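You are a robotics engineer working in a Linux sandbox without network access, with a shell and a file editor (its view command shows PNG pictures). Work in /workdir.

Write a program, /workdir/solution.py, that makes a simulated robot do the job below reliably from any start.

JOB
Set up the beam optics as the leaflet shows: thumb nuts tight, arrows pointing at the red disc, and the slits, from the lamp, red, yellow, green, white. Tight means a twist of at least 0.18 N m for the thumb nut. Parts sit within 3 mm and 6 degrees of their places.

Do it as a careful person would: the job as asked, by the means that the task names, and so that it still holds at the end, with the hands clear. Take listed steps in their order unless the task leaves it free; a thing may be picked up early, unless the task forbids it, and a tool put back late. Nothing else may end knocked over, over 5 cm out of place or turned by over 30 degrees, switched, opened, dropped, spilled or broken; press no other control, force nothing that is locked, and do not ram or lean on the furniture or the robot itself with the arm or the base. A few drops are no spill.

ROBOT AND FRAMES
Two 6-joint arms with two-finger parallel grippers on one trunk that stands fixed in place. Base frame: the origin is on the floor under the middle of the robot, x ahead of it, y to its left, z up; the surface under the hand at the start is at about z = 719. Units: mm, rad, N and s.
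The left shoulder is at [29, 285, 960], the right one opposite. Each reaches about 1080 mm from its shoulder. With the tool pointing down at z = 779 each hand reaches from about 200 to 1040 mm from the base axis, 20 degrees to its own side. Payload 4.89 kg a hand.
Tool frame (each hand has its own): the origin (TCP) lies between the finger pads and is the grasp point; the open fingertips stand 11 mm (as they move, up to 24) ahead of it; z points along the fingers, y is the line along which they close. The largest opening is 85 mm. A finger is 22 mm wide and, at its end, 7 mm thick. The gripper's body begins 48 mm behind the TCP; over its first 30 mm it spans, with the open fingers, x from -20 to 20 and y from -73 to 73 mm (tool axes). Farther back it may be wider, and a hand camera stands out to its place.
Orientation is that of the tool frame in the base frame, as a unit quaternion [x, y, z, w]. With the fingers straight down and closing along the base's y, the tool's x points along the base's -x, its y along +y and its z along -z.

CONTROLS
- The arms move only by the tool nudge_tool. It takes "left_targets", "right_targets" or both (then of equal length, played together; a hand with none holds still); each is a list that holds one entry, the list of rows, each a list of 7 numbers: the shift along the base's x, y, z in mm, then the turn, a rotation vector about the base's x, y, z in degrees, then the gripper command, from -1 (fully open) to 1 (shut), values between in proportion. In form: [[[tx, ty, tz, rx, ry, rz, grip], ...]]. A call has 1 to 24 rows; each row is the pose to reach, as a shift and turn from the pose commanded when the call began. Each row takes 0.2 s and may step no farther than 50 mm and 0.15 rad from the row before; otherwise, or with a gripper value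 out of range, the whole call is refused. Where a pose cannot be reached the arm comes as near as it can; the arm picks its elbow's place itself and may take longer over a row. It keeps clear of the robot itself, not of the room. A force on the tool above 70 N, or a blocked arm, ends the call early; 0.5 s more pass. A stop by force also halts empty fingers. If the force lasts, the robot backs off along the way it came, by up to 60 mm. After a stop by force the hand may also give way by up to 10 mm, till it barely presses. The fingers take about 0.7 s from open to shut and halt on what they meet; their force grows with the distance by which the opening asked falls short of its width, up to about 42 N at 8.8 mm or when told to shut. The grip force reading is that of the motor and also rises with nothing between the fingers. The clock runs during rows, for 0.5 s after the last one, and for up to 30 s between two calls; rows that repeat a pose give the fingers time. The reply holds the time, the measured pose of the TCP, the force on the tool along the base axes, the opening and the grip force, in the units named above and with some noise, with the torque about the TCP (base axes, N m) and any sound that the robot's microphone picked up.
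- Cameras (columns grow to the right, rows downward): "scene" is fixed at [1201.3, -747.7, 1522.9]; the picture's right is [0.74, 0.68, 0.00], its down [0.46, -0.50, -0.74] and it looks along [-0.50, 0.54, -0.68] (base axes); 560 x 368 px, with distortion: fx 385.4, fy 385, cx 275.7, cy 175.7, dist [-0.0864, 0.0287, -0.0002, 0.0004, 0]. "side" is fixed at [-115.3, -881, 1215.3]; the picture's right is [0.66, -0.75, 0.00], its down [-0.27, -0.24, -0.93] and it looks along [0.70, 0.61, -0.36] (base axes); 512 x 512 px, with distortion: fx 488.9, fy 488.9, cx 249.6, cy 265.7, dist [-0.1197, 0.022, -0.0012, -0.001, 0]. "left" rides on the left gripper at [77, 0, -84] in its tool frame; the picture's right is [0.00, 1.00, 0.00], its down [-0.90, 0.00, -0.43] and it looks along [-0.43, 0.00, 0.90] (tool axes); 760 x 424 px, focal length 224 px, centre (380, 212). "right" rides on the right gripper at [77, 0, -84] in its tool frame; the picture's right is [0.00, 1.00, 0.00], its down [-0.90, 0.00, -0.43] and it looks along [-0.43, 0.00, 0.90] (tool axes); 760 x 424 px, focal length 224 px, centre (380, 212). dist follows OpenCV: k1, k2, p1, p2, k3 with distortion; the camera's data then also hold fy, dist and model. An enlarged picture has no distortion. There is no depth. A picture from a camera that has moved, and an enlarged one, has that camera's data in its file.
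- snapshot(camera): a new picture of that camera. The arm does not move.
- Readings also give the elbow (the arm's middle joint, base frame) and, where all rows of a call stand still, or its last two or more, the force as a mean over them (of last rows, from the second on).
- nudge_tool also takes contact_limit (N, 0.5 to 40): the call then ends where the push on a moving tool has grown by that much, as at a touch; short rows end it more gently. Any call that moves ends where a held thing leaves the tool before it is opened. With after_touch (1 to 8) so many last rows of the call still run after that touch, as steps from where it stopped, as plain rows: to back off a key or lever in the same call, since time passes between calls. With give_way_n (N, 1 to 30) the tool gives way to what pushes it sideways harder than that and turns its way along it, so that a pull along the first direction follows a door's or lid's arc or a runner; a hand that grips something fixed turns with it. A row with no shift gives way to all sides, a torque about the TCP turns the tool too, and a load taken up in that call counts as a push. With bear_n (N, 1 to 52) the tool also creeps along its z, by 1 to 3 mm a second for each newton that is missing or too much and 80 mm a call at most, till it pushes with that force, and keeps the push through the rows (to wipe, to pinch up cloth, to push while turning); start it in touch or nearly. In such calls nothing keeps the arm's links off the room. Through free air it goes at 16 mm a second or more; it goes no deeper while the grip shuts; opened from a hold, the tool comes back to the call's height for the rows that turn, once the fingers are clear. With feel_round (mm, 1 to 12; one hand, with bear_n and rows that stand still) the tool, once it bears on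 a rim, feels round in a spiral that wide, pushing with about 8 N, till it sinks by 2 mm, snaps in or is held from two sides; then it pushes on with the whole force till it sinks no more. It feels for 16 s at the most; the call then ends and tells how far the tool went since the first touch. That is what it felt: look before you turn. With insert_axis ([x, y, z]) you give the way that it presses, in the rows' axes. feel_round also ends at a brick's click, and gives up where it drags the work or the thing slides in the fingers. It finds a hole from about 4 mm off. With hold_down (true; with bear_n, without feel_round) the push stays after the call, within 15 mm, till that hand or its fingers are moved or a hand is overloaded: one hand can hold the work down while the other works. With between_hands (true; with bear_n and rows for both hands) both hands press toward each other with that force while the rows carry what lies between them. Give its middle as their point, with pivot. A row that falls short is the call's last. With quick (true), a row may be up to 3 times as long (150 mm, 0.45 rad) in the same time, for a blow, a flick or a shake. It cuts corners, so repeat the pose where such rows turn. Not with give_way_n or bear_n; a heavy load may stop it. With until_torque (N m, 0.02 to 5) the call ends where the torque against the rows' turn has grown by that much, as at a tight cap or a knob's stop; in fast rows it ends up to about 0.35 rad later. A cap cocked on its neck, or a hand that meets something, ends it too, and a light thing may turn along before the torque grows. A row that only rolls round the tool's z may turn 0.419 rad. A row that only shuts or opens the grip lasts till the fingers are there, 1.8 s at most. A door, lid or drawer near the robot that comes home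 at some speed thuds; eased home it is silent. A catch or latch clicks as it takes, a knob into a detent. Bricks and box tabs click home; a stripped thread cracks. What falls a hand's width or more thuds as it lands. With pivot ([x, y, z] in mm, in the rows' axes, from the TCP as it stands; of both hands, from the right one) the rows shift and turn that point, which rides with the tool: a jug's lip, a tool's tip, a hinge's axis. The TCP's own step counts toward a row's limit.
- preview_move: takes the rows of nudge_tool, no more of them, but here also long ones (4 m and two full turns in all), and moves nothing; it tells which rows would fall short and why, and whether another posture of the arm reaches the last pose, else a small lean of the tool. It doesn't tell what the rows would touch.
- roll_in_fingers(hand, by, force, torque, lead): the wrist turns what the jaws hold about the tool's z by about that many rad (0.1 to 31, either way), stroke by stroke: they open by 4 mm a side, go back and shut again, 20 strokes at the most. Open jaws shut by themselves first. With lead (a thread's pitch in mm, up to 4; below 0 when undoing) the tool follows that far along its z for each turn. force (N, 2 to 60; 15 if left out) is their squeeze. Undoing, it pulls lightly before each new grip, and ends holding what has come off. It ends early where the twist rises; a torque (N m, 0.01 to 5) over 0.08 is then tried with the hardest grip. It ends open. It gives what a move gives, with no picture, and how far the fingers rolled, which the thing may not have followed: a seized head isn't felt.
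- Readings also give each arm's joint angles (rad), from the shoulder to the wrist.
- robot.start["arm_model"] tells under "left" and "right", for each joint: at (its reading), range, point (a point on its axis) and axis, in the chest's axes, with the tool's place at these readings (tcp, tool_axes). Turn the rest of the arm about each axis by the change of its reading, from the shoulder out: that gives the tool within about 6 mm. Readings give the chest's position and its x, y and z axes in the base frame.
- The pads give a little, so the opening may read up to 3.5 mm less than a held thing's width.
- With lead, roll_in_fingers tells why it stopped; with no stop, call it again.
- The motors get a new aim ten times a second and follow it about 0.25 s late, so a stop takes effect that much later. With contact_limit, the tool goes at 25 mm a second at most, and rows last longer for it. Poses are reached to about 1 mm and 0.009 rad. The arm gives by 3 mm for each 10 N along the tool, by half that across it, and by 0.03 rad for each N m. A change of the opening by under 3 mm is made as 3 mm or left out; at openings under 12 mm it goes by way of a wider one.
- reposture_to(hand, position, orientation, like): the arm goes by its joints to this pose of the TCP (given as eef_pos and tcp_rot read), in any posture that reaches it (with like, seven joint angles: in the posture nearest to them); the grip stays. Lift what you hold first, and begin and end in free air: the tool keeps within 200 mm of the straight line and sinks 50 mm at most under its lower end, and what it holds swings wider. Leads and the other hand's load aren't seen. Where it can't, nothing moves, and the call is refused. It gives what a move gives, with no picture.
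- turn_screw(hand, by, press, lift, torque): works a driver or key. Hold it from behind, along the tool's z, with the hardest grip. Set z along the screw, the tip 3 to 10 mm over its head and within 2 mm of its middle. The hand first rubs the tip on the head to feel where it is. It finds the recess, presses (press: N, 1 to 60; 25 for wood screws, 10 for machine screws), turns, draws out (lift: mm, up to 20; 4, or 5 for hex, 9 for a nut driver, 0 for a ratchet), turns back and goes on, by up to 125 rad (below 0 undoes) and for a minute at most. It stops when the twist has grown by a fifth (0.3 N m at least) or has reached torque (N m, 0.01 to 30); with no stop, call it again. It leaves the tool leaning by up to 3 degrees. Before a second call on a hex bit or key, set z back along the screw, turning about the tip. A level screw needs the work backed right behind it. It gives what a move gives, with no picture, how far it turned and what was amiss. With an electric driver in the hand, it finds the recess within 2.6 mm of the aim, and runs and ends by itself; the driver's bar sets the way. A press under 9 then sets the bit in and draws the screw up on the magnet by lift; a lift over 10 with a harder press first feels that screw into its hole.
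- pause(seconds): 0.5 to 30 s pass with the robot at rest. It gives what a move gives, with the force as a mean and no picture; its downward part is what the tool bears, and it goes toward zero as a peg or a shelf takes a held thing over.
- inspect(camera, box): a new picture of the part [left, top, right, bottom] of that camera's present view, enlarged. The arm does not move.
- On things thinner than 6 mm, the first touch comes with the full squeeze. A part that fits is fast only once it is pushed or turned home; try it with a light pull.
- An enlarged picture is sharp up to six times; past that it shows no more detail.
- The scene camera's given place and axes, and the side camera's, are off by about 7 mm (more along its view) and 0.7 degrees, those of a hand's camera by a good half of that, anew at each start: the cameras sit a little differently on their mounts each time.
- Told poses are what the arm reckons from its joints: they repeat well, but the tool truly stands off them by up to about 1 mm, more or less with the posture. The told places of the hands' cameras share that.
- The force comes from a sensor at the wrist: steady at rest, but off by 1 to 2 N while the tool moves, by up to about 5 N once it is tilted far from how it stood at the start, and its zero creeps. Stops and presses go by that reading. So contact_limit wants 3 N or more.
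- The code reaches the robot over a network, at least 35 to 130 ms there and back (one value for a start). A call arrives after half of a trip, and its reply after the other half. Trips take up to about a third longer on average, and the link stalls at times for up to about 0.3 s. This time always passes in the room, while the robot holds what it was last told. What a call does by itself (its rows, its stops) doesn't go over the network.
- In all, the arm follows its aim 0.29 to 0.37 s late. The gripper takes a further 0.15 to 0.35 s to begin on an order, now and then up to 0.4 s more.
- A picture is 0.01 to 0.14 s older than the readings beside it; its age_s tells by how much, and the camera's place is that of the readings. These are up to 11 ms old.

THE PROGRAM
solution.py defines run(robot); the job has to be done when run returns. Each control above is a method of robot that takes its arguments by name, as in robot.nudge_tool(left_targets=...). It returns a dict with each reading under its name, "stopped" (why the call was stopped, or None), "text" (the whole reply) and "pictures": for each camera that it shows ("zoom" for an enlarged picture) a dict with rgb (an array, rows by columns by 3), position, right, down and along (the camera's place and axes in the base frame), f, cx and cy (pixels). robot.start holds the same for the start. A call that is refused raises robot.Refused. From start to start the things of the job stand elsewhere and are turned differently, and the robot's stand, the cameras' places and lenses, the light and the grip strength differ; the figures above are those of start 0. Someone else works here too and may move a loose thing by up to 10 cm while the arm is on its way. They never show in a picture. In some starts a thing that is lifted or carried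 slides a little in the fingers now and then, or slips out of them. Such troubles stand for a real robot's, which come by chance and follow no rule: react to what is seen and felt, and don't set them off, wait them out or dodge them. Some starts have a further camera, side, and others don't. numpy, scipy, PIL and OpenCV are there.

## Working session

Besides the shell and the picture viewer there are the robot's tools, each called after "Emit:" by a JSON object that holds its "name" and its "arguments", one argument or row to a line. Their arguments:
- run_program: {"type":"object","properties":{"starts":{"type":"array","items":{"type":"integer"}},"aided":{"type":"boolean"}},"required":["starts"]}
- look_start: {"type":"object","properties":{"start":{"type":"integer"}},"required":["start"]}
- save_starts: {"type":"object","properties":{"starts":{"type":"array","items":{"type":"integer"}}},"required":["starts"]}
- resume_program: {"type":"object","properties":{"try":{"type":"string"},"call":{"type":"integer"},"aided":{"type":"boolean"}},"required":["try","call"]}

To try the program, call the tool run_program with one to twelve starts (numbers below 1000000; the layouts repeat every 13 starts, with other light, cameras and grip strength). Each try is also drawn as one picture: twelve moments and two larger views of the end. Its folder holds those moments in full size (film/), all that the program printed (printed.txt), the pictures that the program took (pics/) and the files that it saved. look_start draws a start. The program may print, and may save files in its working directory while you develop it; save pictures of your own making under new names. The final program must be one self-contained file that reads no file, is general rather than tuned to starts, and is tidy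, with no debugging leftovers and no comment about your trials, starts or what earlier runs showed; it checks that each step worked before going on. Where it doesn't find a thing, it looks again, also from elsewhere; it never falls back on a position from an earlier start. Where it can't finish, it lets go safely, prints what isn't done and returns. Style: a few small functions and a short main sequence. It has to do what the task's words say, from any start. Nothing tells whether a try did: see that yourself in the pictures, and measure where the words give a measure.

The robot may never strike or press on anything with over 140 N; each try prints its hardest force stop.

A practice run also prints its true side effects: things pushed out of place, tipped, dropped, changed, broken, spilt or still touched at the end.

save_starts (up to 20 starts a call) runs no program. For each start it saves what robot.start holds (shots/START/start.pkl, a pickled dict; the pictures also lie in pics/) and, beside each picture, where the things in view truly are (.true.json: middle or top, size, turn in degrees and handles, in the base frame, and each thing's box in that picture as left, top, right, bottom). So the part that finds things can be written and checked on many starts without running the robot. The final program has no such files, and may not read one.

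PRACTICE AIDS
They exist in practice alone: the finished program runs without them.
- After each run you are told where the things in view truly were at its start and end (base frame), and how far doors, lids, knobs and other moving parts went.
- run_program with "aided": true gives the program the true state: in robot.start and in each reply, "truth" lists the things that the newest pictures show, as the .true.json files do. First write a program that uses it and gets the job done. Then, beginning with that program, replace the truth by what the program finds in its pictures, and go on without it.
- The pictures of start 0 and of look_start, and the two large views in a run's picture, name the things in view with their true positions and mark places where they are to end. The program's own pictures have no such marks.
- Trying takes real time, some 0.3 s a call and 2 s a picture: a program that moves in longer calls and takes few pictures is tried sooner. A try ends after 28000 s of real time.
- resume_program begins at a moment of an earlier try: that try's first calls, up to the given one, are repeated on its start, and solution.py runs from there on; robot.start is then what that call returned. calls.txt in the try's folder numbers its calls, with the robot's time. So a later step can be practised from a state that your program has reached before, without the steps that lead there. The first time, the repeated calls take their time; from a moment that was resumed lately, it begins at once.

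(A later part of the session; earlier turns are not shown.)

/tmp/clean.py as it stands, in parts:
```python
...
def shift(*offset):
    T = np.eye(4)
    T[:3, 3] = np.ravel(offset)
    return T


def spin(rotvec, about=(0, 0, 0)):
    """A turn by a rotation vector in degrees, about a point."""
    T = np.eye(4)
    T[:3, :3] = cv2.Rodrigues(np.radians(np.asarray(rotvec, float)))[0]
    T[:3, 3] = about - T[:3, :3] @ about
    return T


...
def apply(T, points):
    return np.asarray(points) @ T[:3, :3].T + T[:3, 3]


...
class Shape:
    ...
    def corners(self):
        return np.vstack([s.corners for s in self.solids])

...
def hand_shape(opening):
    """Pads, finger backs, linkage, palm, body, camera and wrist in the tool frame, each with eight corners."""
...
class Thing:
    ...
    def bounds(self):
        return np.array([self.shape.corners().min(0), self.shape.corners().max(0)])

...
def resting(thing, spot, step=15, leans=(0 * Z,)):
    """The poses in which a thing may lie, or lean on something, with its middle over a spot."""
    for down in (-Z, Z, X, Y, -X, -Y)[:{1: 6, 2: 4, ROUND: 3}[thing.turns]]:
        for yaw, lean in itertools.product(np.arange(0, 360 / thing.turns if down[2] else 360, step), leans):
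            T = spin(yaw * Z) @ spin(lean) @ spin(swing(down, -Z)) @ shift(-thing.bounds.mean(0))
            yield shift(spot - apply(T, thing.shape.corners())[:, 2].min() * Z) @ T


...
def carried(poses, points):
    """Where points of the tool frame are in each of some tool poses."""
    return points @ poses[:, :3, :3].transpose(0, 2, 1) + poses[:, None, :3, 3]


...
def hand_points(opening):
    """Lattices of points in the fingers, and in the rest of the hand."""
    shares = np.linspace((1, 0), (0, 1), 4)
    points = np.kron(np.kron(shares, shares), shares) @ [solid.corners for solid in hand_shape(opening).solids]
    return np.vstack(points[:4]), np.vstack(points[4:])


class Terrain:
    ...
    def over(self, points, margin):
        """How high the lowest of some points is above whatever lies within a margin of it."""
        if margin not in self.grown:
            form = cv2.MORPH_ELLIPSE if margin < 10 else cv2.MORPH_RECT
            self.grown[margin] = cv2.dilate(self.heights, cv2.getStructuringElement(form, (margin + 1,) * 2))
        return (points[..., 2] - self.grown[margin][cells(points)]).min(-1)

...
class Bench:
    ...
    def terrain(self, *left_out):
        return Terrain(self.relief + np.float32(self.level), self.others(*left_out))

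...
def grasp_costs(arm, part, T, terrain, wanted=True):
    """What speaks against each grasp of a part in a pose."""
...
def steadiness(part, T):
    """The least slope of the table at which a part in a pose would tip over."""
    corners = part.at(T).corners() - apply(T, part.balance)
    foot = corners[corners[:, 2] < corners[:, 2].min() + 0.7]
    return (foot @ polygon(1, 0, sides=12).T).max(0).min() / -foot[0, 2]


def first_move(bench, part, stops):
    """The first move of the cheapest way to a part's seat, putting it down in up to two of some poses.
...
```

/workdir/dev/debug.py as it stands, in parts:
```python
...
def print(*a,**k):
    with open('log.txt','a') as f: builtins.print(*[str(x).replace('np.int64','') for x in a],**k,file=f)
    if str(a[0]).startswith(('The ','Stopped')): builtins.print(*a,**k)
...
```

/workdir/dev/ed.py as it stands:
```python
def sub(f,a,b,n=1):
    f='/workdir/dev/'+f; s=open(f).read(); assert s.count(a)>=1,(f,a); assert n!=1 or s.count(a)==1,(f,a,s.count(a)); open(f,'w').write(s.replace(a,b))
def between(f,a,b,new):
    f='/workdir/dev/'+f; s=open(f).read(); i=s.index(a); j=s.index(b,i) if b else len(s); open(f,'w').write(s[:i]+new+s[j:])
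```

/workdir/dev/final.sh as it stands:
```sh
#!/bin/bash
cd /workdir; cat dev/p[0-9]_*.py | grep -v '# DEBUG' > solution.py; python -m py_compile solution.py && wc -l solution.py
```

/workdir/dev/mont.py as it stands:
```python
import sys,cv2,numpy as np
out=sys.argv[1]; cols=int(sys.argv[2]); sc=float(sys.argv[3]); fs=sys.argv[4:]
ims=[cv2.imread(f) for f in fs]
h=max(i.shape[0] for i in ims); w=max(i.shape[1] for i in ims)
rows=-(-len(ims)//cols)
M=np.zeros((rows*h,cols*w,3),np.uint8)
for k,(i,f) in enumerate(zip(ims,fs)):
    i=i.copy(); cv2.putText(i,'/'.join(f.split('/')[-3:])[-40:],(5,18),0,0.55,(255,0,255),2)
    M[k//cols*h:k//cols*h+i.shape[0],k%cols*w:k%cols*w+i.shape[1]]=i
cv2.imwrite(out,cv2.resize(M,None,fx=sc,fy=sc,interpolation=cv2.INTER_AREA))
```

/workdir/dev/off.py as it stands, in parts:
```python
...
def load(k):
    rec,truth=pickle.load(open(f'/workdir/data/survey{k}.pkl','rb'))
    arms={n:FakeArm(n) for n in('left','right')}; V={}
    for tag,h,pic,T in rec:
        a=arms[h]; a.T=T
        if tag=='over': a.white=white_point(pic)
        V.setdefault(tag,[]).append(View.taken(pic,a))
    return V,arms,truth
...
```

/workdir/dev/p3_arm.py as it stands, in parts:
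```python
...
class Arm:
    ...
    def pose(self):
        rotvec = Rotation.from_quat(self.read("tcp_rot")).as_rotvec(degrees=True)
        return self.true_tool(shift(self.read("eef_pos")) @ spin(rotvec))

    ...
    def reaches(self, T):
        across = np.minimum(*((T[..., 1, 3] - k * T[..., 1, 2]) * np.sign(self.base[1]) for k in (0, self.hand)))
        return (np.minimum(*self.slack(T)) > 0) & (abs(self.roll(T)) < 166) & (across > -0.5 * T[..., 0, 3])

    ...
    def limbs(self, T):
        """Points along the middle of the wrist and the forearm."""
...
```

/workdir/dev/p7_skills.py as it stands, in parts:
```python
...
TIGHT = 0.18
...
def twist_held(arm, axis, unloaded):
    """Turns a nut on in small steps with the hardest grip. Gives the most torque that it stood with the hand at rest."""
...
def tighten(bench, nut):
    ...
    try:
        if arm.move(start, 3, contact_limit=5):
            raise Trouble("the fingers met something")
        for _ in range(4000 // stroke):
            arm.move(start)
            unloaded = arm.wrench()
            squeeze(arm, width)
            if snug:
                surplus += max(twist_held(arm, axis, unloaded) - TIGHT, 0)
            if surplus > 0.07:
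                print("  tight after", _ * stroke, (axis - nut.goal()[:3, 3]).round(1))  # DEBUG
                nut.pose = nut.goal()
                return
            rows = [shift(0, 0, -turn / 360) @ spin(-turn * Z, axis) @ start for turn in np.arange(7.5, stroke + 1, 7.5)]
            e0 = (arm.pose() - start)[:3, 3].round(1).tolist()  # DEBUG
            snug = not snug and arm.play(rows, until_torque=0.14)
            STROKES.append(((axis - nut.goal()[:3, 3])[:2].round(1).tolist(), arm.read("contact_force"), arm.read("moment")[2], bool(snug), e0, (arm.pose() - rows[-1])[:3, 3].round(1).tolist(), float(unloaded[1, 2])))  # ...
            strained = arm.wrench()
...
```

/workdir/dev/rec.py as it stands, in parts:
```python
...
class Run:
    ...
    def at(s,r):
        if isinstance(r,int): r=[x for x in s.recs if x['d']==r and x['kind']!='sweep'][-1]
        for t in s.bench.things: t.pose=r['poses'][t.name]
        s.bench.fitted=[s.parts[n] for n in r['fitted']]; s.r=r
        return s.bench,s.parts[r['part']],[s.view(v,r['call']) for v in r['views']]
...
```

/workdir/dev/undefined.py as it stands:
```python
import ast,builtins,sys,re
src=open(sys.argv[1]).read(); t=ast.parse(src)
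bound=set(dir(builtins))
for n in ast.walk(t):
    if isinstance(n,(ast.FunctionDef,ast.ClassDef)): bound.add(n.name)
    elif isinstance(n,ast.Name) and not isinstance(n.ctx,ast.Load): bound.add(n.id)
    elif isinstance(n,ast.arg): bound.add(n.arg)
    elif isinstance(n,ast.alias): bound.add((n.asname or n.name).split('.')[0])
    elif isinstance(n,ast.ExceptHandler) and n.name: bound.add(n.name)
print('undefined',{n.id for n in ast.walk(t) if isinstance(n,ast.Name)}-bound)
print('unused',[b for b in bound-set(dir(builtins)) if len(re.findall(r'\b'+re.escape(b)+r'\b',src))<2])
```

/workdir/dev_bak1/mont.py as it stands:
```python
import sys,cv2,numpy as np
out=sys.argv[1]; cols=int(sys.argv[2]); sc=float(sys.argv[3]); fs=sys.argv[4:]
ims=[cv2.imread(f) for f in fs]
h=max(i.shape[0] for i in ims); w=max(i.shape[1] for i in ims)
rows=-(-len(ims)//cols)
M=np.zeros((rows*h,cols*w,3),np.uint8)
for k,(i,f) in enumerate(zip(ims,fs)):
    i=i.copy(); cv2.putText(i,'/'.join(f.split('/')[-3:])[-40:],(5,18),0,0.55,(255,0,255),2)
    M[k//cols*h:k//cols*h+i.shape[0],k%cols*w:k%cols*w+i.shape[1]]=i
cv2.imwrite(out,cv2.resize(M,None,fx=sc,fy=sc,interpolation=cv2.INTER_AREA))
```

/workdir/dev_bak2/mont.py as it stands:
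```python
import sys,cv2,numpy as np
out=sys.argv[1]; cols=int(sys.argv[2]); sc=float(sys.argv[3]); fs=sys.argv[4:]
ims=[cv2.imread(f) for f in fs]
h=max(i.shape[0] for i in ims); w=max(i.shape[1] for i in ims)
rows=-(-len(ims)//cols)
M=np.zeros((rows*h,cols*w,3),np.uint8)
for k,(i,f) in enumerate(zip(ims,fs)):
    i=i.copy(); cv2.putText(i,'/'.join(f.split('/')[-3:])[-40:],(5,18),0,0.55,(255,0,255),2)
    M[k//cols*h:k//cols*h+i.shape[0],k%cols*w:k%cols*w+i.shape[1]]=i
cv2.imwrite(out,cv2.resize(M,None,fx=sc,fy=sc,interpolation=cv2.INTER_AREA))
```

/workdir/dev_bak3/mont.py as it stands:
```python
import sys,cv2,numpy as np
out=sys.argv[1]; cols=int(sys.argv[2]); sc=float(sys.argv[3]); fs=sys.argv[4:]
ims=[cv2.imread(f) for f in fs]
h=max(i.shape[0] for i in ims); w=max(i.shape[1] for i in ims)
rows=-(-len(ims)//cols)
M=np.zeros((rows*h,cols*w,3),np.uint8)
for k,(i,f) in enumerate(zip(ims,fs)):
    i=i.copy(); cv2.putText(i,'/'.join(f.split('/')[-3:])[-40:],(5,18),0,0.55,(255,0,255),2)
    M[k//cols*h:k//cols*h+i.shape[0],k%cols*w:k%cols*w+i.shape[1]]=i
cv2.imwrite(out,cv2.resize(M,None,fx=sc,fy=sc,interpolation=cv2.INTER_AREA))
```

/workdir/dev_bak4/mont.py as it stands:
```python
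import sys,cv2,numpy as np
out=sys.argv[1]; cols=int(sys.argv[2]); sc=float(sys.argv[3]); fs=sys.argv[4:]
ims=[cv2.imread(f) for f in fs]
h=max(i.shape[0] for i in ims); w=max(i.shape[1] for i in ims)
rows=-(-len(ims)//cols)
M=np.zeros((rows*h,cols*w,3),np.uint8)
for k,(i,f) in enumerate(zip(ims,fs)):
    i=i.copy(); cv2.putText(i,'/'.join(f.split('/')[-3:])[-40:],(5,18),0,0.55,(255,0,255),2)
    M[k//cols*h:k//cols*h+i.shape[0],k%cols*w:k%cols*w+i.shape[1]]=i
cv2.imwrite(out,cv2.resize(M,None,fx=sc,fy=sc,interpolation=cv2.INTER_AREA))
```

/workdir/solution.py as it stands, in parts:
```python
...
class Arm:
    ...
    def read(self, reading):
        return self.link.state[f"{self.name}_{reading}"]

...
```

View /workdir/runs/029_start101/film.png

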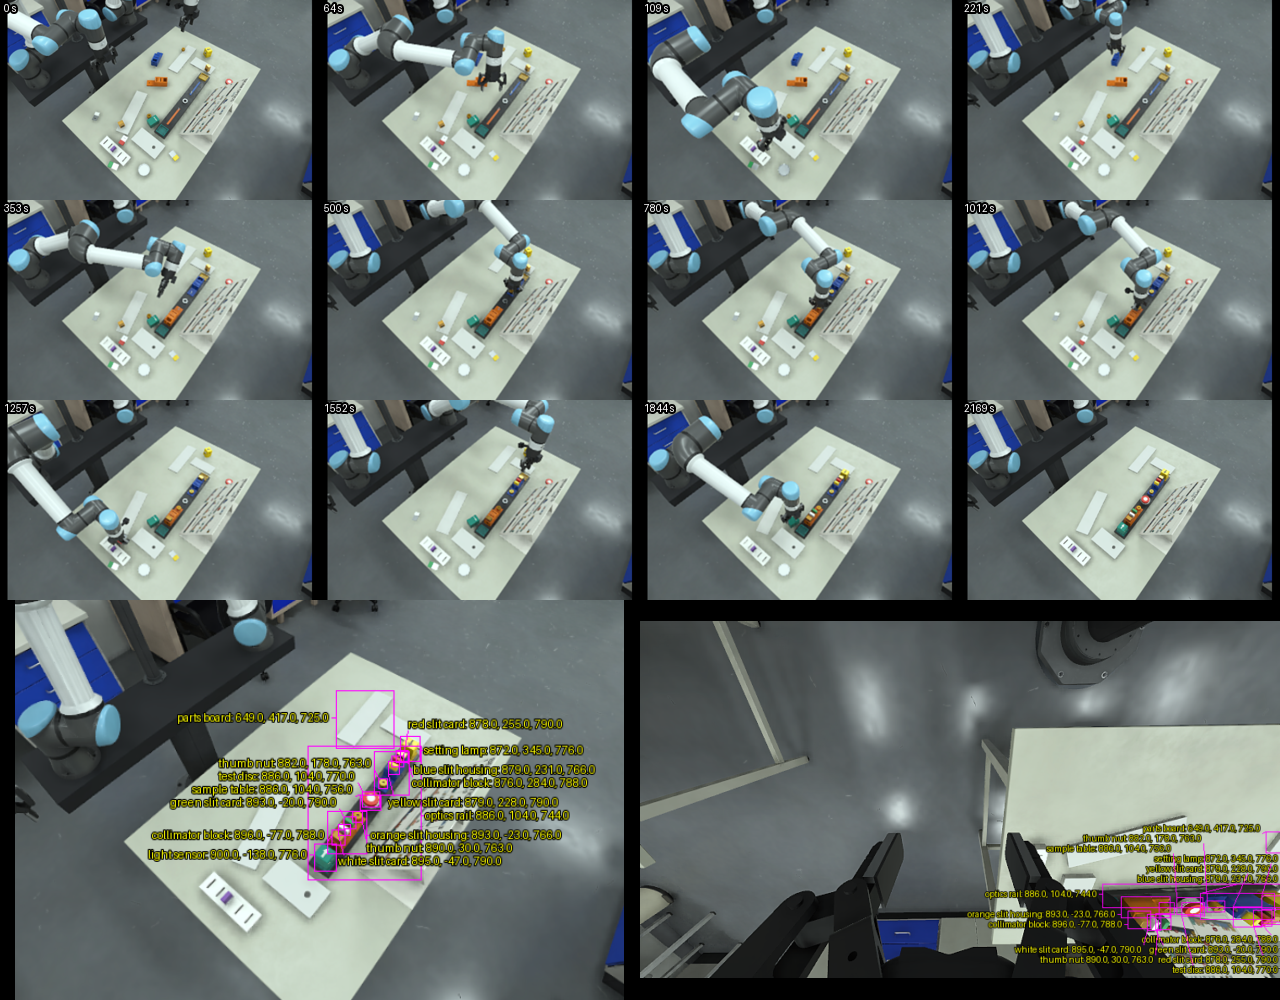

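```bash
cd /workdir; ls runs/029_start101 | grep -v '^d[0-9]' ; ls runs/029_start101/film; for r in 020 021 027 029; do for d in runs/${r}_*; do echo -n "$(basename $d):$(grep -c FEEL $d/log.txt) "; done; echo; done; df -h /workdir | tail -1; python - <<'E'
import pickle,glob,numpy as np
for f in sorted(glob.glob('/workdir/runs/029*/state.pkl')):
    s=pickle.load(open(f,'rb')); print(f[14:27],np.round(s['bends'],2),round(s['scale'],3),s['rail'][:3,3].round(1),[m[:3,3].round(1) for m in s['mounts']])
E
```

```text
calls.txt
film
film.png
log.txt
pics
printed.txt
records.pkl
solution.py
state.pkl
00_0s.png
01_64s.png
02_109s.png
03_221s.png
04_353s.png
05_500s.png
06_780s.png
07_1012s.png
08_1257s.png
09_1552s.png
10_1844s.png
11_2169s.png
020_start66:3 020_start67:1 020_start69:1 020_start70:0 020_start71:2 020_start73:3 020_start74:1 020_start77:1 
021_start78:6 021_start79:2 021_start80:0 021_start81:2 021_start82:2 021_start83:1 021_start84:2 
027_start98:0 027_start99:1 
029_start100:0 029_start101:6 029_start102:2 029_start103:1 029_start106:0 029_start109:3 029_start110:2 
/dev/vda        252G  8.7G   73G  11% /
029_start100/ [0.01 0.09] 0.943 [864.5 134.2 741.5] [array([0. , 0.6, 2.8]), array([ 2.5, -1.3, -2.4])]
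029_start101/ [0.03 0.01] 1.027 [886.  102.5 743.1] [array([-1.4,  2.3, -4.2]), array([ 3.1, -4.9, -0.4])]
029_start102/ [ 0.03 -0.15] 1.033 [886.8  39.3 741.9] [array([ 3.1,  1.6, -5.5]), array([ 1. ,  0.5, -4.2])]
029_start103/ [0.04 0.01] 1.07 [874.9 103.8 736.1] [array([-3.9,  0.5, -3.5]), array([ 3. ,  3.7, -5.6])]
029_start106/ [0.03 0.01] 1.031 [ 741.5 -126.6  733.8] [array([-0.5,  3.8,  1.4]), array([1.2, 0.3, 6.5])]
029_start109/ [0.03 0.  ] 0.988 [906.5  79.1 740.9] [array([-3.7,  3.7,  2. ]), array([ 2.4, -4.4, -1.2])]
029_start110/ [-0.03  0.06] 0.957 [911.1 138.7 736.5] [array([1.1, 0.8, 0.1]), array([ 5.2, -2. ,  2.9])]
```

```bash
cd /workdir; python - <<'E'
exec(open('dev/ed.py').read())
sub('p7_skills.py','''                surplus += max(twist_held(arm, axis, unloaded) - TIGHT, 0)
''','''                torque = twist_held(arm, axis, unloaded)
                surplus += max(torque - TIGHT, 0)
                print(f"The {nut.name} stood {torque:.2f} N m.")
''')
E
dev/final.sh; python dev/undefined.py solution.py; grep -n -i -E "debug|open\(|pickle|import time|time\.|start[0-9]|trial|print\(" solution.py; grep -n '#' solution.py | grep -v -- '-----'; awk 'length>125' solution.py | wc -l; sed -n '/^def twist_held/,$p' solution.py
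```

```text
1543 solution.py
undefined set()
unused ['__call__', 'run', '__add__']
1475:                print(f"The {nut.name} stood {torque:.2f} N m.")
1519:            print(f"The {part.name}: {trouble}.")
1529:            print(f"On its way back, {trouble}.")
1539:        print("The beam optics are set up.")
1542:        print(f"Stopped, as {trouble}. Not done: {left or 'everything'}.")
424:# How firmly a fit keeps to the pose that it began with: along x, y and z, then about them.
1291:            bench.relief[:] = 0  # a rim may have been a shadow; the fingers will feel it if it wasn't
1537:        for part in parts + closely_packed:  # these are checked once more, as fitting one may stir the next
1
def twist_held(arm, axis, unloaded):
    """Turns a nut on in small steps with the hardest grip. Gives the most torque that it stood with the hand at rest."""
    torques = []
    arm.grip(0)
    while len(torques) < 14 and max(torques, default=0) < 1.8 * TIGHT:
        arm.play([spin(-2.5 * Z, axis) @ arm.pose()])
        force, moment = arm.wrench() - unloaded
        torques.append((moment + np.cross((arm.pose()[:3, 3] - axis) / 1000, force))[2])
    return max(torques)


def tighten(bench, nut):
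    """Runs a nut down its stud stroke by stroke, until it stands more than the twist asked for: by far, or often."""
    arm, grasp, width, stroke = best_stroke(bench, nut)
    start, axis, snug, surplus = nut.goal() @ grasp, nut.goal()[:3, 3], False, 0
    arm.asked = width + 2 * GAP
    bench.go(arm, shift(0, 0, 40) @ start)
    try:
        if arm.move(start, 3, contact_limit=5):
            raise Trouble("the fingers met something")
        for _ in range(4000 // stroke):
            arm.move(start)
            unloaded = arm.wrench()
            squeeze(arm, width)
            if snug:
                torque = twist_held(arm, axis, unloaded)
                surplus += max(torque - TIGHT, 0)
                print(f"The {nut.name} stood {torque:.2f} N m.")
            if surplus > 0.07:
                nut.pose = nut.goal()
                return
            rows = [shift(0, 0, -turn / 360) @ spin(-turn * Z, axis) @ start for turn in np.arange(7.5, stroke + 1, 7.5)]
            snug = not snug and arm.play(rows, until_torque=0.14)
            strained = arm.wrench()
            arm.grip(width + 2 * GAP)
            toward_stud = 0.1 * (strained - arm.wrench())[0] * (1, 1, 0)
            start, axis = shift(toward_stud) @ start, axis + toward_stud
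            reached = np.argmin([norm(turn_between(arm.pose(), T)) for T in rows])
            arm.play(rows[reached::-2] + [start] * 2, quick=True)
        raise Trouble("it did not get tight")
    finally:
        let_go(arm, width)


# ---------------------------------------------------------------- the job

def get_bearings(bench):
    """Finds the rail, the leaflet and the loose things. Gives the parts in the leaflet's order."""
    bench.rail = calibrate(bench, find_rail(bench))
    parts, spare = kit(bench.rail, bench.scale), Thing("spare card", card_shape(1).moved(scale=bench.scale), "purple", 2)
    bench.things = [bench.rail, find_leaflet(bench), spare, *parts]
    survey(bench)
    return parts


def install(bench, part):
    """Moves a part until it is seen in its seat, and tightens it if it is a nut."""
    loose, bench.fitted = part.thread, [other for other in bench.fitted if other is not part]
    for _ in range(10):
        try:
            if not seated(bench, part, locate(bench, part), loose):
                loose = part.thread
                carry(bench, part, plan(bench, part))
            elif loose:
                tighten(bench, part)
                loose = 0
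            else:
                part.pose = part.goal()
                bench.fitted.append(part)
                return
        except Trouble as trouble:
            print(f"The {part.name}: {trouble}.")
            bench.setbacks += 1
    raise Trouble(f"the {part.name} could not be fitted")


def stand_back(bench):
    for arm in bench.arms:
        try:
            bench.park(arm)
        except Trouble as trouble:
            print(f"On its way back, {trouble}.")


def run(robot):
    bench, parts = Bench(robot), []
    try:
        parts = get_bearings(bench)
        closely_packed = [part for part in parts if part.host in parts[:2]]
        for part in parts + closely_packed:  # these are checked once more, as fitting one may stir the next
            install(bench, part)
        print("The beam optics are set up.")
    except Trouble as trouble:
        left = ", ".join(part.name for part in parts if part not in bench.fitted)
        print(f"Stopped, as {trouble}. Not done: {left or 'everything'}.")
    stand_back(bench)
```

Emit:
{"name": "run_program", "arguments": {
  "starts": [2000,2001,2002,2003,2004,2005,2006]
}}

```text
start 2000: the program ran to its end; ended at 2192 s after 880 calls; force stops 0; side effects: none; picture: runs/030_start2000/film.png
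truly, at the start (base frame, mm): optics rail middle [888.0, 38.0, 744.0], turned -85.0 degrees; blue slit housing middle [717.0, 20.0, 744.0], turned 102.0 degrees; collimator block middle [775.0, 70.0, 745.0], turned -156.0 degrees; orange slit housing middle [555.0, -161.0, 744.0], turned 73.0 degrees; collimator block middle [795.0, -81.0, 745.0], turned -110.0 degrees; green slit card middle [572.0, -444.0, 726.0], turned -101.0 degrees; red slit card middle [529.0, -309.0, 726.0], turned 180.0 degrees; white slit card middle [1020.0, -352.0, 726.0], turned -102.0 degrees; yellow slit card middle [905.0, -395.0, 726.0], turned -65.0 degrees; setting lamp middle [782.0, 359.0, 752.0], turned 89.0 degrees; light sensor middle [785.0, -266.0, 758.0], turned 66.0 degrees; sample table middle [1048.0, -220.0, 733.0], turned -162.0 degrees; test disc middle [911.0, 398.0, 736.0], turned 4.0 degrees; thumb nut middle [677.0, 239.0, 741.0], turned 66.0 degrees; thumb nut middle [635.0, -2.0, 731.0], turned -106.0 degrees; parts board middle [717.0, -233.0, 725.0], turned -85.0 degrees
truly, at the end (base frame, mm): optics rail middle [888.0, 38.0, 744.0], turned -85.0 degrees; blue slit housing middle [877.0, 165.0, 766.0], turned -85.0 degrees; collimator block middle [872.0, 219.0, 788.0], turned -85.0 degrees; orange slit housing middle [898.0, -88.0, 766.0], turned 95.0 degrees; collimator block middle [903.0, -142.0, 788.0], turned -85.0 degrees; green slit card middle [898.0, -86.0, 790.0], turned -85.0 degrees; red slit card middle [874.0, 190.0, 790.0], turned 95.0 degrees; white slit card middle [901.0, -112.0, 790.0], turned -86.0 degrees; yellow slit card middle [876.0, 163.0, 790.0], turned 95.0 degrees; setting lamp middle [867.0, 280.0, 775.0], turned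 -85.0 degrees; light sensor middle [908.0, -203.0, 775.0], turned 94.0 degrees; sample table middle [887.0, 38.0, 755.0], turned -145.0 degrees; test disc middle [934.0, 242.0, 730.0], turned -93.0 degrees; thumb nut middle [894.0, -35.0, 763.0], turned 68.0 degrees; thumb nut middle [881.0, 112.0, 763.0], turned -44.0 degrees
The blue housing: it was no longer there.
The thumb nut of the blue housing stood 0.40 N m.
The thumb nut of the orange housing stood 0.34 N m.
The green slit card: it slipped out of the fingers.
The red disc: it slipped out of the fingers.
The red disc: no way to grip it was found.
The red disc: no way to grip it was found.
The red disc: no way to grip it was found.
The red disc: no way to grip it was found.
The red disc: no way to grip it was found.
The red disc: no way to grip it was found.
The red disc: no way to grip it was found.
The red disc: no way to grip it was found.
The red disc: no way to grip it was found.
Stopped, as the red disc could not be fitted. Not done: red disc.

start 2001: the program ran to its end; ended at 1858 s after 780 calls; force stops 0; side effects: none; picture: runs/030_start2001/film.png
truly, at the start (base frame, mm): optics rail middle [875.0, 104.0, 738.0], turned -85.0 degrees; blue slit housing middle [594.0, 454.0, 749.0], turned -128.0 degrees; collimator block middle [621.0, 113.0, 740.0], turned -15.0 degrees; orange slit housing middle [698.0, -344.0, 749.0], turned 3.0 degrees; collimator block middle [803.0, -53.0, 740.0], turned -33.0 degrees; green slit card middle [879.0, -342.0, 719.0], turned 10.0 degrees; red slit card middle [975.0, -397.0, 719.0], turned 27.0 degrees; white slit card middle [624.0, -479.0, 719.0], turned -168.0 degrees; yellow slit card middle [573.0, -409.0, 719.0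], turned 45.0 degrees; setting lamp middle [853.0, 457.0, 757.0], turned 72.0 degrees; light sensor middle [695.0, -207.0, 757.0], turned 166.0 degrees; sample table middle [1083.0, -304.0, 726.0], turned -64.0 degrees; test disc middle [811.0, 564.0, 719.0], turned -80.0 degrees; thumb nut middle [781.0, 170.0, 725.0], turned 103.0 degrees; thumb nut middle [632.0, -5.0, 725.0], turned -45.0 degrees; parts board middle [728.0, -201.0, 718.0], turned -85.0 degrees
truly, at the end (base frame, mm): optics rail middle [875.0, 104.0, 738.0], turned -85.0 degrees; blue slit housing middle [863.0, 236.0, 761.0], turned -85.0 degrees; collimator block middle [893.0, -85.0, 784.0], turned -85.0 degrees; orange slit housing middle [888.0, -29.0, 761.0], turned 95.0 degrees; collimator block middle [858.0, 292.0, 784.0], turned -85.0 degrees; green slit card middle [888.0, -26.0, 786.0], turned -85.0 degrees; red slit card middle [860.0, 262.0, 786.0], turned 95.0 degrees; white slit card middle [890.0, -54.0, 786.0], turned 95.0 degrees; yellow slit card middle [863.0, 233.0, 786.0], turned -85.0 degrees; setting lamp middle [852.0, 355.0, 771.0], turned -85.0 degrees; light sensor middle [899.0, -147.0, 771.0], turned 95.0 degrees; sample table middle [875.0, 104.0, 750.0], turned -40.0 degrees; test disc middle [875.0, 104.0, 765.0], turned -115.0 degrees; thumb nut middle [868.0, 181.0, 758.0], turned 55.0 degrees; thumb nut middle [883.0, 27.0, 758.0], turned -90.0 degrees
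The thumb nut of the blue housing stood 0.35 N m.
The thumb nut of the orange housing stood 0.31 N m.
The beam optics are set up.

start 2002: the program ran to its end; ended at 1885 s after 777 calls; force stops 0; side effects: none; picture: runs/030_start2002/film.png
truly, at the start (base frame, mm): optics rail middle [799.0, -132.0, 741.0], turned -96.0 degrees; blue slit housing middle [623.0, -19.0, 742.0], turned 90.0 degrees; collimator block middle [750.0, 350.0, 729.0], turned 22.0 degrees; orange slit housing middle [427.0, -337.0, 742.0], turned -68.0 degrees; collimator block middle [703.0, 3.0, 743.0], turned 162.0 degrees; green slit card middle [614.0, -651.0, 725.0], turned -33.0 degrees; red slit card middle [917.0, -415.0, 725.0], turned -61.0 degrees; white slit card middle [699.0, -335.0, 725.0], turned -106.0 degrees; yellow slit card middle [766.0, -581.0, 725.0], turned 135.0 degrees; setting lamp middle [819.0, 387.0, 748.0], turned -131.0 degrees; light sensor middle [581.0, -162.0, 748.0], turned -63.0 degrees; sample table middle [702.0, -262.0, 731.0], turned -91.0 degrees; test disc middle [918.0, 342.0, 725.0], turned -37.0 degrees; thumb nut middle [781.0, 227.0, 730.0], turned -17.0 degrees; thumb nut middle [548.0, -380.0, 730.0], turned 21.0 degrees; parts board middle [602.0, -376.0, 725.0], turned -95.0 degrees
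truly, at the end (base frame, mm): optics rail middle [798.0, -132.0, 741.0], turned -96.0 degrees; blue slit housing middle [811.0, -17.0, 762.0], turned -96.0 degrees; collimator block middle [817.0, 31.0, 781.0], turned 84.0 degrees; orange slit housing middle [786.0, -247.0, 762.0], turned 84.0 degrees; collimator block middle [781.0, -296.0, 781.0], turned 84.0 degrees; green slit card middle [786.0, -245.0, 783.0], turned -96.0 degrees; red slit card middle [814.0, 5.0, 783.0], turned 84.0 degrees; white slit card middle [783.0, -269.0, 783.0], turned -97.0 degrees; yellow slit card middle [811.0, -20.0, 783.0], turned 84.0 degrees; setting lamp middle [823.0, 88.0, 770.0], turned -96.0 degrees; light sensor middle [774.0, -351.0, 770.0], turned 84.0 degrees; sample table middle [798.0, -132.0, 752.0], turned -92.0 degrees; test disc middle [798.0, -131.0, 765.0], turned -85.0 degrees; thumb nut middle [791.0, -199.0, 759.0], turned 59.0 degrees; thumb nut middle [806.0, -64.0, 759.0], turned 148.0 degrees; purple slit card middle [636.0, -587.0, 750.0], turned -6.0 degrees
The thumb nut of the blue housing stood 0.28 N m.
The thumb nut of the orange housing stood 0.28 N m.
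The collimator of the blue housing: it was no longer there.
The beam optics are set up.

start 2003: the program ran to its end; ended at 1905 s after 824 calls; force stops 0; side effects: none; picture: runs/030_start2003/film.png
truly, at the start (base frame, mm): optics rail middle [871.0, 178.0, 735.0], turned -83.0 degrees; blue slit housing middle [539.0, 391.0, 736.0], turned -126.0 degrees; collimator block middle [619.0, 136.0, 736.0], turned -67.0 degrees; orange slit housing middle [639.0, -14.0, 741.0], turned 111.0 degrees; collimator block middle [807.0, 50.0, 736.0], turned 31.0 degrees; green slit card middle [932.0, -367.0, 718.0], turned 179.0 degrees; red slit card middle [944.0, -283.0, 718.0], turned -150.0 degrees; white slit card middle [638.0, -256.0, 722.0], turned -30.0 degrees; yellow slit card middle [506.0, -228.0, 718.0], turned -28.0 degrees; setting lamp middle [836.0, 645.0, 742.0], turned 60.0 degrees; light sensor middle [790.0, -54.0, 742.0], turned 148.0 degrees; sample table middle [1019.0, -48.0, 724.0], turned 60.0 degrees; test disc middle [972.0, 514.0, 727.0], turned 108.0 degrees; thumb nut middle [704.0, 262.0, 733.0], turned 7.0 degrees; thumb nut middle [736.0, 157.0, 723.0], turned 137.0 degrees; parts board middle [675.0, 359.0, 717.0], turned -88.0 degrees
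truly, at the end (base frame, mm): optics rail middle [870.0, 178.0, 735.0], turned -83.0 degrees; blue slit housing middle [857.0, 295.0, 756.0], turned -83.0 degrees; collimator block middle [851.0, 345.0, 776.0], turned -83.0 degrees; orange slit housing middle [884.0, 61.0, 756.0], turned 97.0 degrees; collimator block middle [890.0, 11.0, 776.0], turned 97.0 degrees; green slit card middle [884.0, 63.0, 778.0], turned -83.0 degrees; red slit card middle [854.0, 318.0, 778.0], turned 96.0 degrees; white slit card middle [887.0, 38.0, 778.0], turned -83.0 degrees; yellow slit card middle [857.0, 293.0, 778.0], turned 97.0 degrees; setting lamp middle [844.0, 402.0, 764.0], turned -83.0 degrees; light sensor middle [897.0, -46.0, 764.0], turned 97.0 degrees; sample table middle [870.0, 178.0, 746.0], turned 67.0 degrees; test disc middle [870.0, 178.0, 759.0], turned 142.0 degrees; thumb nut middle [879.0, 109.0, 753.0], turned 39.0 degrees; thumb nut middle [862.0, 247.0, 753.0], turned -67.0 degrees
The thumb nut of the blue housing: it was no longer there.
The thumb nut of the blue housing stood 0.34 N m.
The thumb nut of the orange housing stood 0.34 N m.
The collimator of the blue housing: it slipped out of the fingers.
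The beam optics are set up.

start 2004: the program ran to its end; ended at 1759 s after 748 calls; force stops 0; side effects: none; picture: runs/030_start2004/film.png
truly, at the start (base frame, mm): optics rail middle [742.0, -126.0, 735.0], turned -93.0 degrees; blue slit housing middle [664.0, 247.0, 746.0], turned 99.0 degrees; collimator block middle [834.0, 155.0, 737.0], turned 11.0 degrees; orange slit housing middle [596.0, -226.0, 741.0], turned -175.0 degrees; collimator block middle [451.0, -267.0, 737.0], turned -169.0 degrees; green slit card middle [481.0, -644.0, 717.0], turned -117.0 degrees; red slit card middle [487.0, -340.0, 720.0], turned 41.0 degrees; white slit card middle [842.0, -404.0, 717.0], turned -172.0 degrees; yellow slit card middle [489.0, -435.0, 720.0], turned 12.0 degrees; setting lamp middle [772.0, 311.0, 743.0], turned -86.0 degrees; light sensor middle [854.0, -525.0, 743.0], turned 87.0 degrees; sample table middle [932.0, -529.0, 724.0], turned -9.0 degrees; test disc middle [924.0, 294.0, 717.0], turned 45.0 degrees; thumb nut middle [585.0, 53.0, 732.0], turned 25.0 degrees; thumb nut middle [647.0, -349.0, 723.0], turned 177.0 degrees; parts board middle [556.0, -423.0, 716.0], turned -93.0 degrees
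truly, at the end (base frame, mm): optics rail middle [741.0, -126.0, 735.0], turned -93.0 degrees; blue slit housing middle [749.0, 1.0, 757.0], turned -93.0 degrees; collimator block middle [752.0, 54.0, 779.0], turned 86.0 degrees; orange slit housing middle [734.0, -253.0, 757.0], turned 87.0 degrees; collimator block middle [731.0, -307.0, 779.0], turned -94.0 degrees; green slit card middle [734.0, -251.0, 781.0], turned -94.0 degrees; red slit card middle [750.0, 25.0, 781.0], turned 87.0 degrees; white slit card middle [732.0, -277.0, 781.0], turned -93.0 degrees; yellow slit card middle [749.0, -2.0, 781.0], turned 86.0 degrees; setting lamp middle [756.0, 115.0, 767.0], turned -93.0 degrees; light sensor middle [727.0, -367.0, 767.0], turned 86.0 degrees; sample table middle [741.0, -126.0, 747.0], turned 12.0 degrees; test disc middle [741.0, -126.0, 762.0], turned 0.0 degrees; thumb nut middle [737.0, -200.0, 754.0], turned 1.0 degrees; thumb nut middle [746.0, -52.0, 754.0], turned 133.0 degrees; purple slit card middle [650.0, -662.0, 745.0], turned -11.0 degrees
The thumb nut of the blue housing stood 0.35 N m.
The thumb nut of the orange housing stood 0.33 N m.
The green slit card: it slipped out of the fingers.
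The beam optics are set up.

start 2005: the program ran to its end; ended at 1825 s after 765 calls; force stops 0; side effects: none; picture: runs/030_start2005/film.png
truly, at the start (base frame, mm): optics rail middle [862.0, -112.0, 743.0], turned -95.0 degrees; blue slit housing middle [701.0, -97.0, 743.0], turned 45.0 degrees; collimator block middle [585.0, -191.0, 744.0], turned -94.0 degrees; orange slit housing middle [756.0, -268.0, 750.0], turned 101.0 degrees; collimator block middle [598.0, -100.0, 744.0], turned -124.0 degrees; green slit card middle [570.0, -560.0, 726.0], turned -29.0 degrees; red slit card middle [495.0, -233.0, 726.0], turned 7.0 degrees; white slit card middle [830.0, -572.0, 726.0], turned 98.0 degrees; yellow slit card middle [840.0, -678.0, 726.0], turned 37.0 degrees; setting lamp middle [886.0, 218.0, 759.0], turned 160.0 degrees; light sensor middle [551.0, -478.0, 750.0], turned -135.0 degrees; sample table middle [971.0, -530.0, 732.0], turned 73.0 degrees; test disc middle [984.0, 166.0, 726.0], turned -35.0 degrees; thumb nut middle [773.0, 10.0, 731.0], turned 165.0 degrees; thumb nut middle [509.0, -368.0, 731.0], turned -126.0 degrees; parts board middle [685.0, 192.0, 725.0], turned -104.0 degrees
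truly, at the end (base frame, mm): optics rail middle [861.0, -112.0, 743.0], turned -95.0 degrees; blue slit housing middle [872.0, 3.0, 763.0], turned -95.0 degrees; collimator block middle [847.0, -275.0, 782.0], turned -95.0 degrees; orange slit housing middle [851.0, -227.0, 763.0], turned 85.0 degrees; collimator block middle [876.0, 52.0, 782.0], turned -95.0 degrees; green slit card middle [851.0, -224.0, 784.0], turned -95.0 degrees; red slit card middle [873.0, 25.0, 784.0], turned 84.0 degrees; white slit card middle [849.0, -248.0, 784.0], turned -95.0 degrees; yellow slit card middle [871.0, 1.0, 784.0], turned 85.0 degrees; setting lamp middle [881.0, 107.0, 771.0], turned -95.0 degrees; light sensor middle [842.0, -330.0, 771.0], turned 85.0 degrees; sample table middle [861.0, -111.0, 753.0], turned 106.0 degrees; test disc middle [861.0, -111.0, 766.0], turned -29.0 degrees; thumb nut middle [855.0, -179.0, 760.0], turned 80.0 degrees; thumb nut middle [867.0, -45.0, 760.0], turned 139.0 degrees; purple slit card middle [707.0, -597.0, 751.0], turned -4.0 degrees
The thumb nut of the blue housing: it was no longer there.
The thumb nut of the blue housing stood 0.29 N m.
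The thumb nut of the orange housing stood 0.34 N m.
The beam optics are set up.

start 2006: the program ran to its end; ended at 1703 s after 728 calls; force stops 0; side effects: none; picture: runs/030_start2006/film.png
truly, at the start (base frame, mm): optics rail middle [779.0, -146.0, 736.0], turned -90.0 degrees; blue slit housing middle [618.0, 284.0, 746.0], turned 164.0 degrees; collimator block middle [593.0, -79.0, 737.0], turned -100.0 degrees; orange slit housing middle [486.0, -215.0, 736.0], turned -108.0 degrees; collimator block middle [608.0, -246.0, 721.0], turned 164.0 degrees; green slit card middle [550.0, -545.0, 721.0], turned 1.0 degrees; red slit card middle [503.0, -722.0, 717.0], turned 163.0 degrees; white slit card middle [495.0, -338.0, 717.0], turned 119.0 degrees; yellow slit card middle [398.0, -375.0, 717.0], turned -12.0 degrees; setting lamp middle [682.0, 198.0, 754.0], turned -178.0 degrees; light sensor middle [477.0, -639.0, 743.0], turned -95.0 degrees; sample table middle [963.0, -483.0, 724.0], turned -29.0 degrees; test disc middle [931.0, 151.0, 717.0], turned -14.0 degrees; thumb nut middle [660.0, 81.0, 722.0], turned -21.0 degrees; thumb nut middle [671.0, -216.0, 722.0], turned 171.0 degrees; parts board middle [751.0, 215.0, 716.0], turned -91.0 degrees
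truly, at the end (base frame, mm): optics rail middle [778.0, -145.0, 736.0], turned -90.0 degrees; blue slit housing middle [779.0, -14.0, 758.0], turned -90.0 degrees; collimator block middle [778.0, -333.0, 781.0], turned -90.0 degrees; orange slit housing middle [778.0, -277.0, 758.0], turned 90.0 degrees; collimator block middle [779.0, 42.0, 781.0], turned 89.0 degrees; green slit card middle [778.0, -274.0, 783.0], turned -90.0 degrees; red slit card middle [779.0, 12.0, 783.0], turned -90.0 degrees; white slit card middle [778.0, -302.0, 783.0], turned -90.0 degrees; yellow slit card middle [779.0, -16.0, 783.0], turned 90.0 degrees; setting lamp middle [780.0, 104.0, 768.0], turned -91.0 degrees; light sensor middle [778.0, -396.0, 768.0], turned 90.0 degrees; sample table middle [778.0, -146.0, 747.0], turned 6.0 degrees; test disc middle [778.0, -146.0, 763.0], turned 13.0 degrees; thumb nut middle [779.0, -69.0, 755.0], turned 151.0 degrees; thumb nut middle [778.0, -222.0, 755.0], turned 21.0 degrees; purple slit card middle [686.0, -674.0, 746.0], turned 6.0 degrees
The thumb nut of the blue housing stood 0.33 N m.
The thumb nut of the orange housing stood 0.35 N m.
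The red disc: it slipped out of the fingers.
The beam optics are set up.
```

```bash
cd /workdir; cp solution.py /workdir/final_v1.py; d=runs/030_start2000; ls $d/pics/*zoom.png | sort -t/ -k4 -n | tail -48 | xargs -n1 basename | tr '\n' ' '; python dev/mont.py /tmp/m.png 3 0.6 $(ls $d/pics/*zoom.png | sort -t/ -k4 -n | tail -9)
```

```text
836_zoom.png 840_zoom.png 842_zoom.png 845_zoom.png 847_zoom.png 856_zoom.png 858_zoom.png 860_zoom.png 862_zoom.png 864_zoom.png 867_zoom.png 869_zoom.png 871_zoom.png 873_zoom.png 875_zoom.png 877_zoom.png 879_zoom.png 881_zoom.png 883_zoom.png 886_zoom.png 888_zoom.png 890_zoom.png 892_zoom.png 894_zoom.png 896_zoom.png 898_zoom.png 900_zoom.png 902_zoom.png 904_zoom.png 906_zoom.png 908_zoom.png 910_zoom.png 913_zoom.png 915_zoom.png 917_zoom.png 919_zoom.png 921_zoom.png 923_zoom.png 925_zoom.png 927_zoom.png 929_zoom.png 931_zoom.png 933_zoom.png 935_zoom.png 937_zoom.png 939_zoom.png 941_zoom.png 943_zoom.png 
```

View /tmp/m.png

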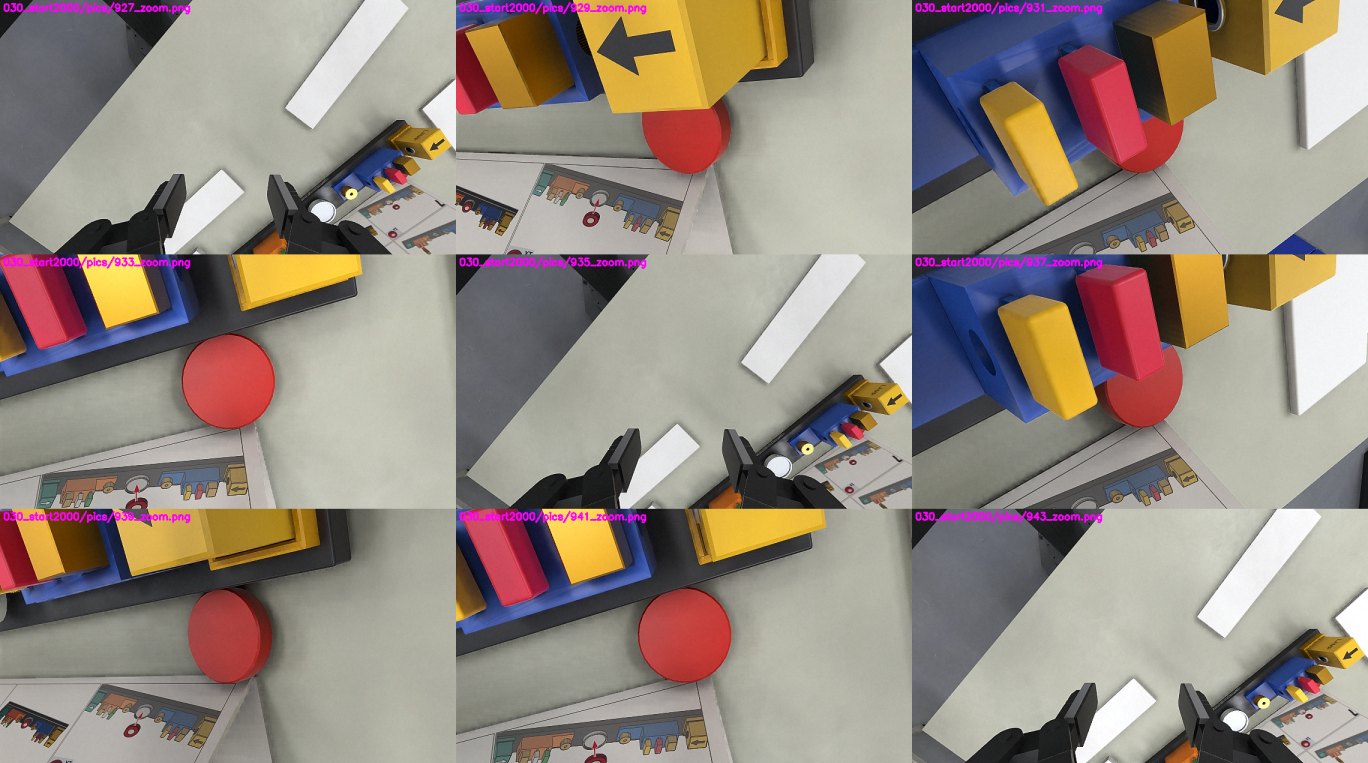

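```bash
cd /workdir; cat > /tmp/s2.py <<'E'
exec(open('/workdir/dev/rec.py').read())
R=Run('029_start102'); b=R.bench
for t in b.things: t.pose=R.st['poses'][t.name]
p=R.parts['red disc']; b.fitted=[q for q in R.parts.values() if q is not p]
print('leaflet',b.things[1].pose[:3,3], apply(inv(b.rail.pose),b.things[1].at().corners()).round(), b.level)
p.pose=shift(934,242,729.5)@spin(-10*Y)@spin(180*X)@shift(-p.bounds.mean(0))
p.pose = min((p.pose @ spin(turn * Z) for turn in range(0, 360, 5)), key=lambda T: T[2, 0])
ter=b.terrain(p); arm=b.arms[0]
c=grasp_costs(arm,p,p.pose,ter); print(np.isfinite(c).sum(), c.min())
g,w,_=p.grasps; T=p.pose@g; lean=np.degrees(np.arccos(-T[:,2,2])); ground=p.at().corners()[:,2].min()
low=(T[:,2,:3]@hand_shape(round(w.max())).corners().T).min(1)+T[:,2,3]
ok=(lean<62)&(w>40)&(low>ground+1.2); print(ok.sum(),(ok&arm.reaches(T)).sum(),(ok&arm.reaches(T)&arm.reaches(shift(0,0,50)@T)).sum())
ok&=arm.reaches(T); T=T[ok]
f,bo=(carried(T,x) for x in hand_points(round(w.max()+10))); L=arm.limbs(T)
A=np.column_stack([lean[ok],T[:,1,1],ter.over(f,0)-1,ter.over(bo,6)-5,ter.over(L,60)-50,ter.over(L,20)-105])
print(A[np.argsort(-A[:,2:].min(1))[:12]])
stops=[T for T in resting(p,np.array([580,0,b.level]),30) if steadiness(p,T)>.12]; print(len(stops))
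m=first_move(b,p,stops); print(m.cost)
E
python /tmp/s2.py; grep -n "" runs/030_start2000/calls.txt | sed -n '770,800p' | tr '\n' ' '
```

```text
leaflet [962.08  52.77 722.37] [[-224.   80.  -20.]
 [-221.  226.  255.]
 [-220.  279.  -20.]
 [ 210.   72.  -20.]
 [ 212.  218.  255.]
 [ 213.  272.  -20.]] 718.3706843979853
1 152.873888078677
1606 991 973
[[  5.     1.    13.77   0.22 131.36  80.18]
 [  5.     1.    12.28  -1.28 129.86  78.68]
 [  5.     1.    10.78  -2.77 128.37  77.19]
 [  5.     1.     9.29  -4.27 126.87  75.7 ]
 [  5.     1.     4.8   -5.   122.39  71.21]
 [ 10.     1.    11.52  -5.61 109.21  62.88]
 [  5.     1.     7.79  -5.76 125.38  74.2 ]
 [  5.     1.     3.31  -6.49 120.9   69.72]
 [ 10.     1.    10.48  -6.65 113.02  61.84]
 [ 10.     1.    10.04  -7.09 107.73  61.4 ]
 [  5.     1.     6.3   -7.26 123.89  72.71]
 [ 10.     1.     9.    -8.13 111.54  60.36]]
14
704.964491373574
770:770 1839.1 s nudge_tool 771:771 1839.2 s inspect 772:772 1842.9 s nudge_tool 773:773 1843.0 s inspect 774:774 1847.1 s nudge_tool 775:775 1847.2 s inspect 776:776 1854.7 s nudge_tool 777:777 1855.6 s nudge_tool 778:778 1860.2 s nudge_tool 779:779 1860.4 s inspect 780:780 1863.7 s nudge_tool 781:781 1863.9 s inspect 782:782 1867.7 s nudge_tool 783:783 1867.8 s inspect 784:784 1876.2 s nudge_tool 785:785 1876.4 s inspect 786:786 1877.4 s nudge_tool 787:787 1880.7 s nudge_tool 788:788 1882.6 s nudge_tool 789:789 1884.2 s nudge_tool 790:790 1886.8 s nudge_tool 791:791 1888.5 s nudge_tool 792:792 1890.5 s nudge_tool 793:793 1893.0 s nudge_tool 794:794 1893.2 s inspect 795:795 1896.5 s nudge_tool 796:796 1896.6 s inspect 797:797 1899.3 s nudge_tool 798:798 1899.4 s inspect 799:799 1902.4 s nudge_tool 800:800 1902.5 s inspect 
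```

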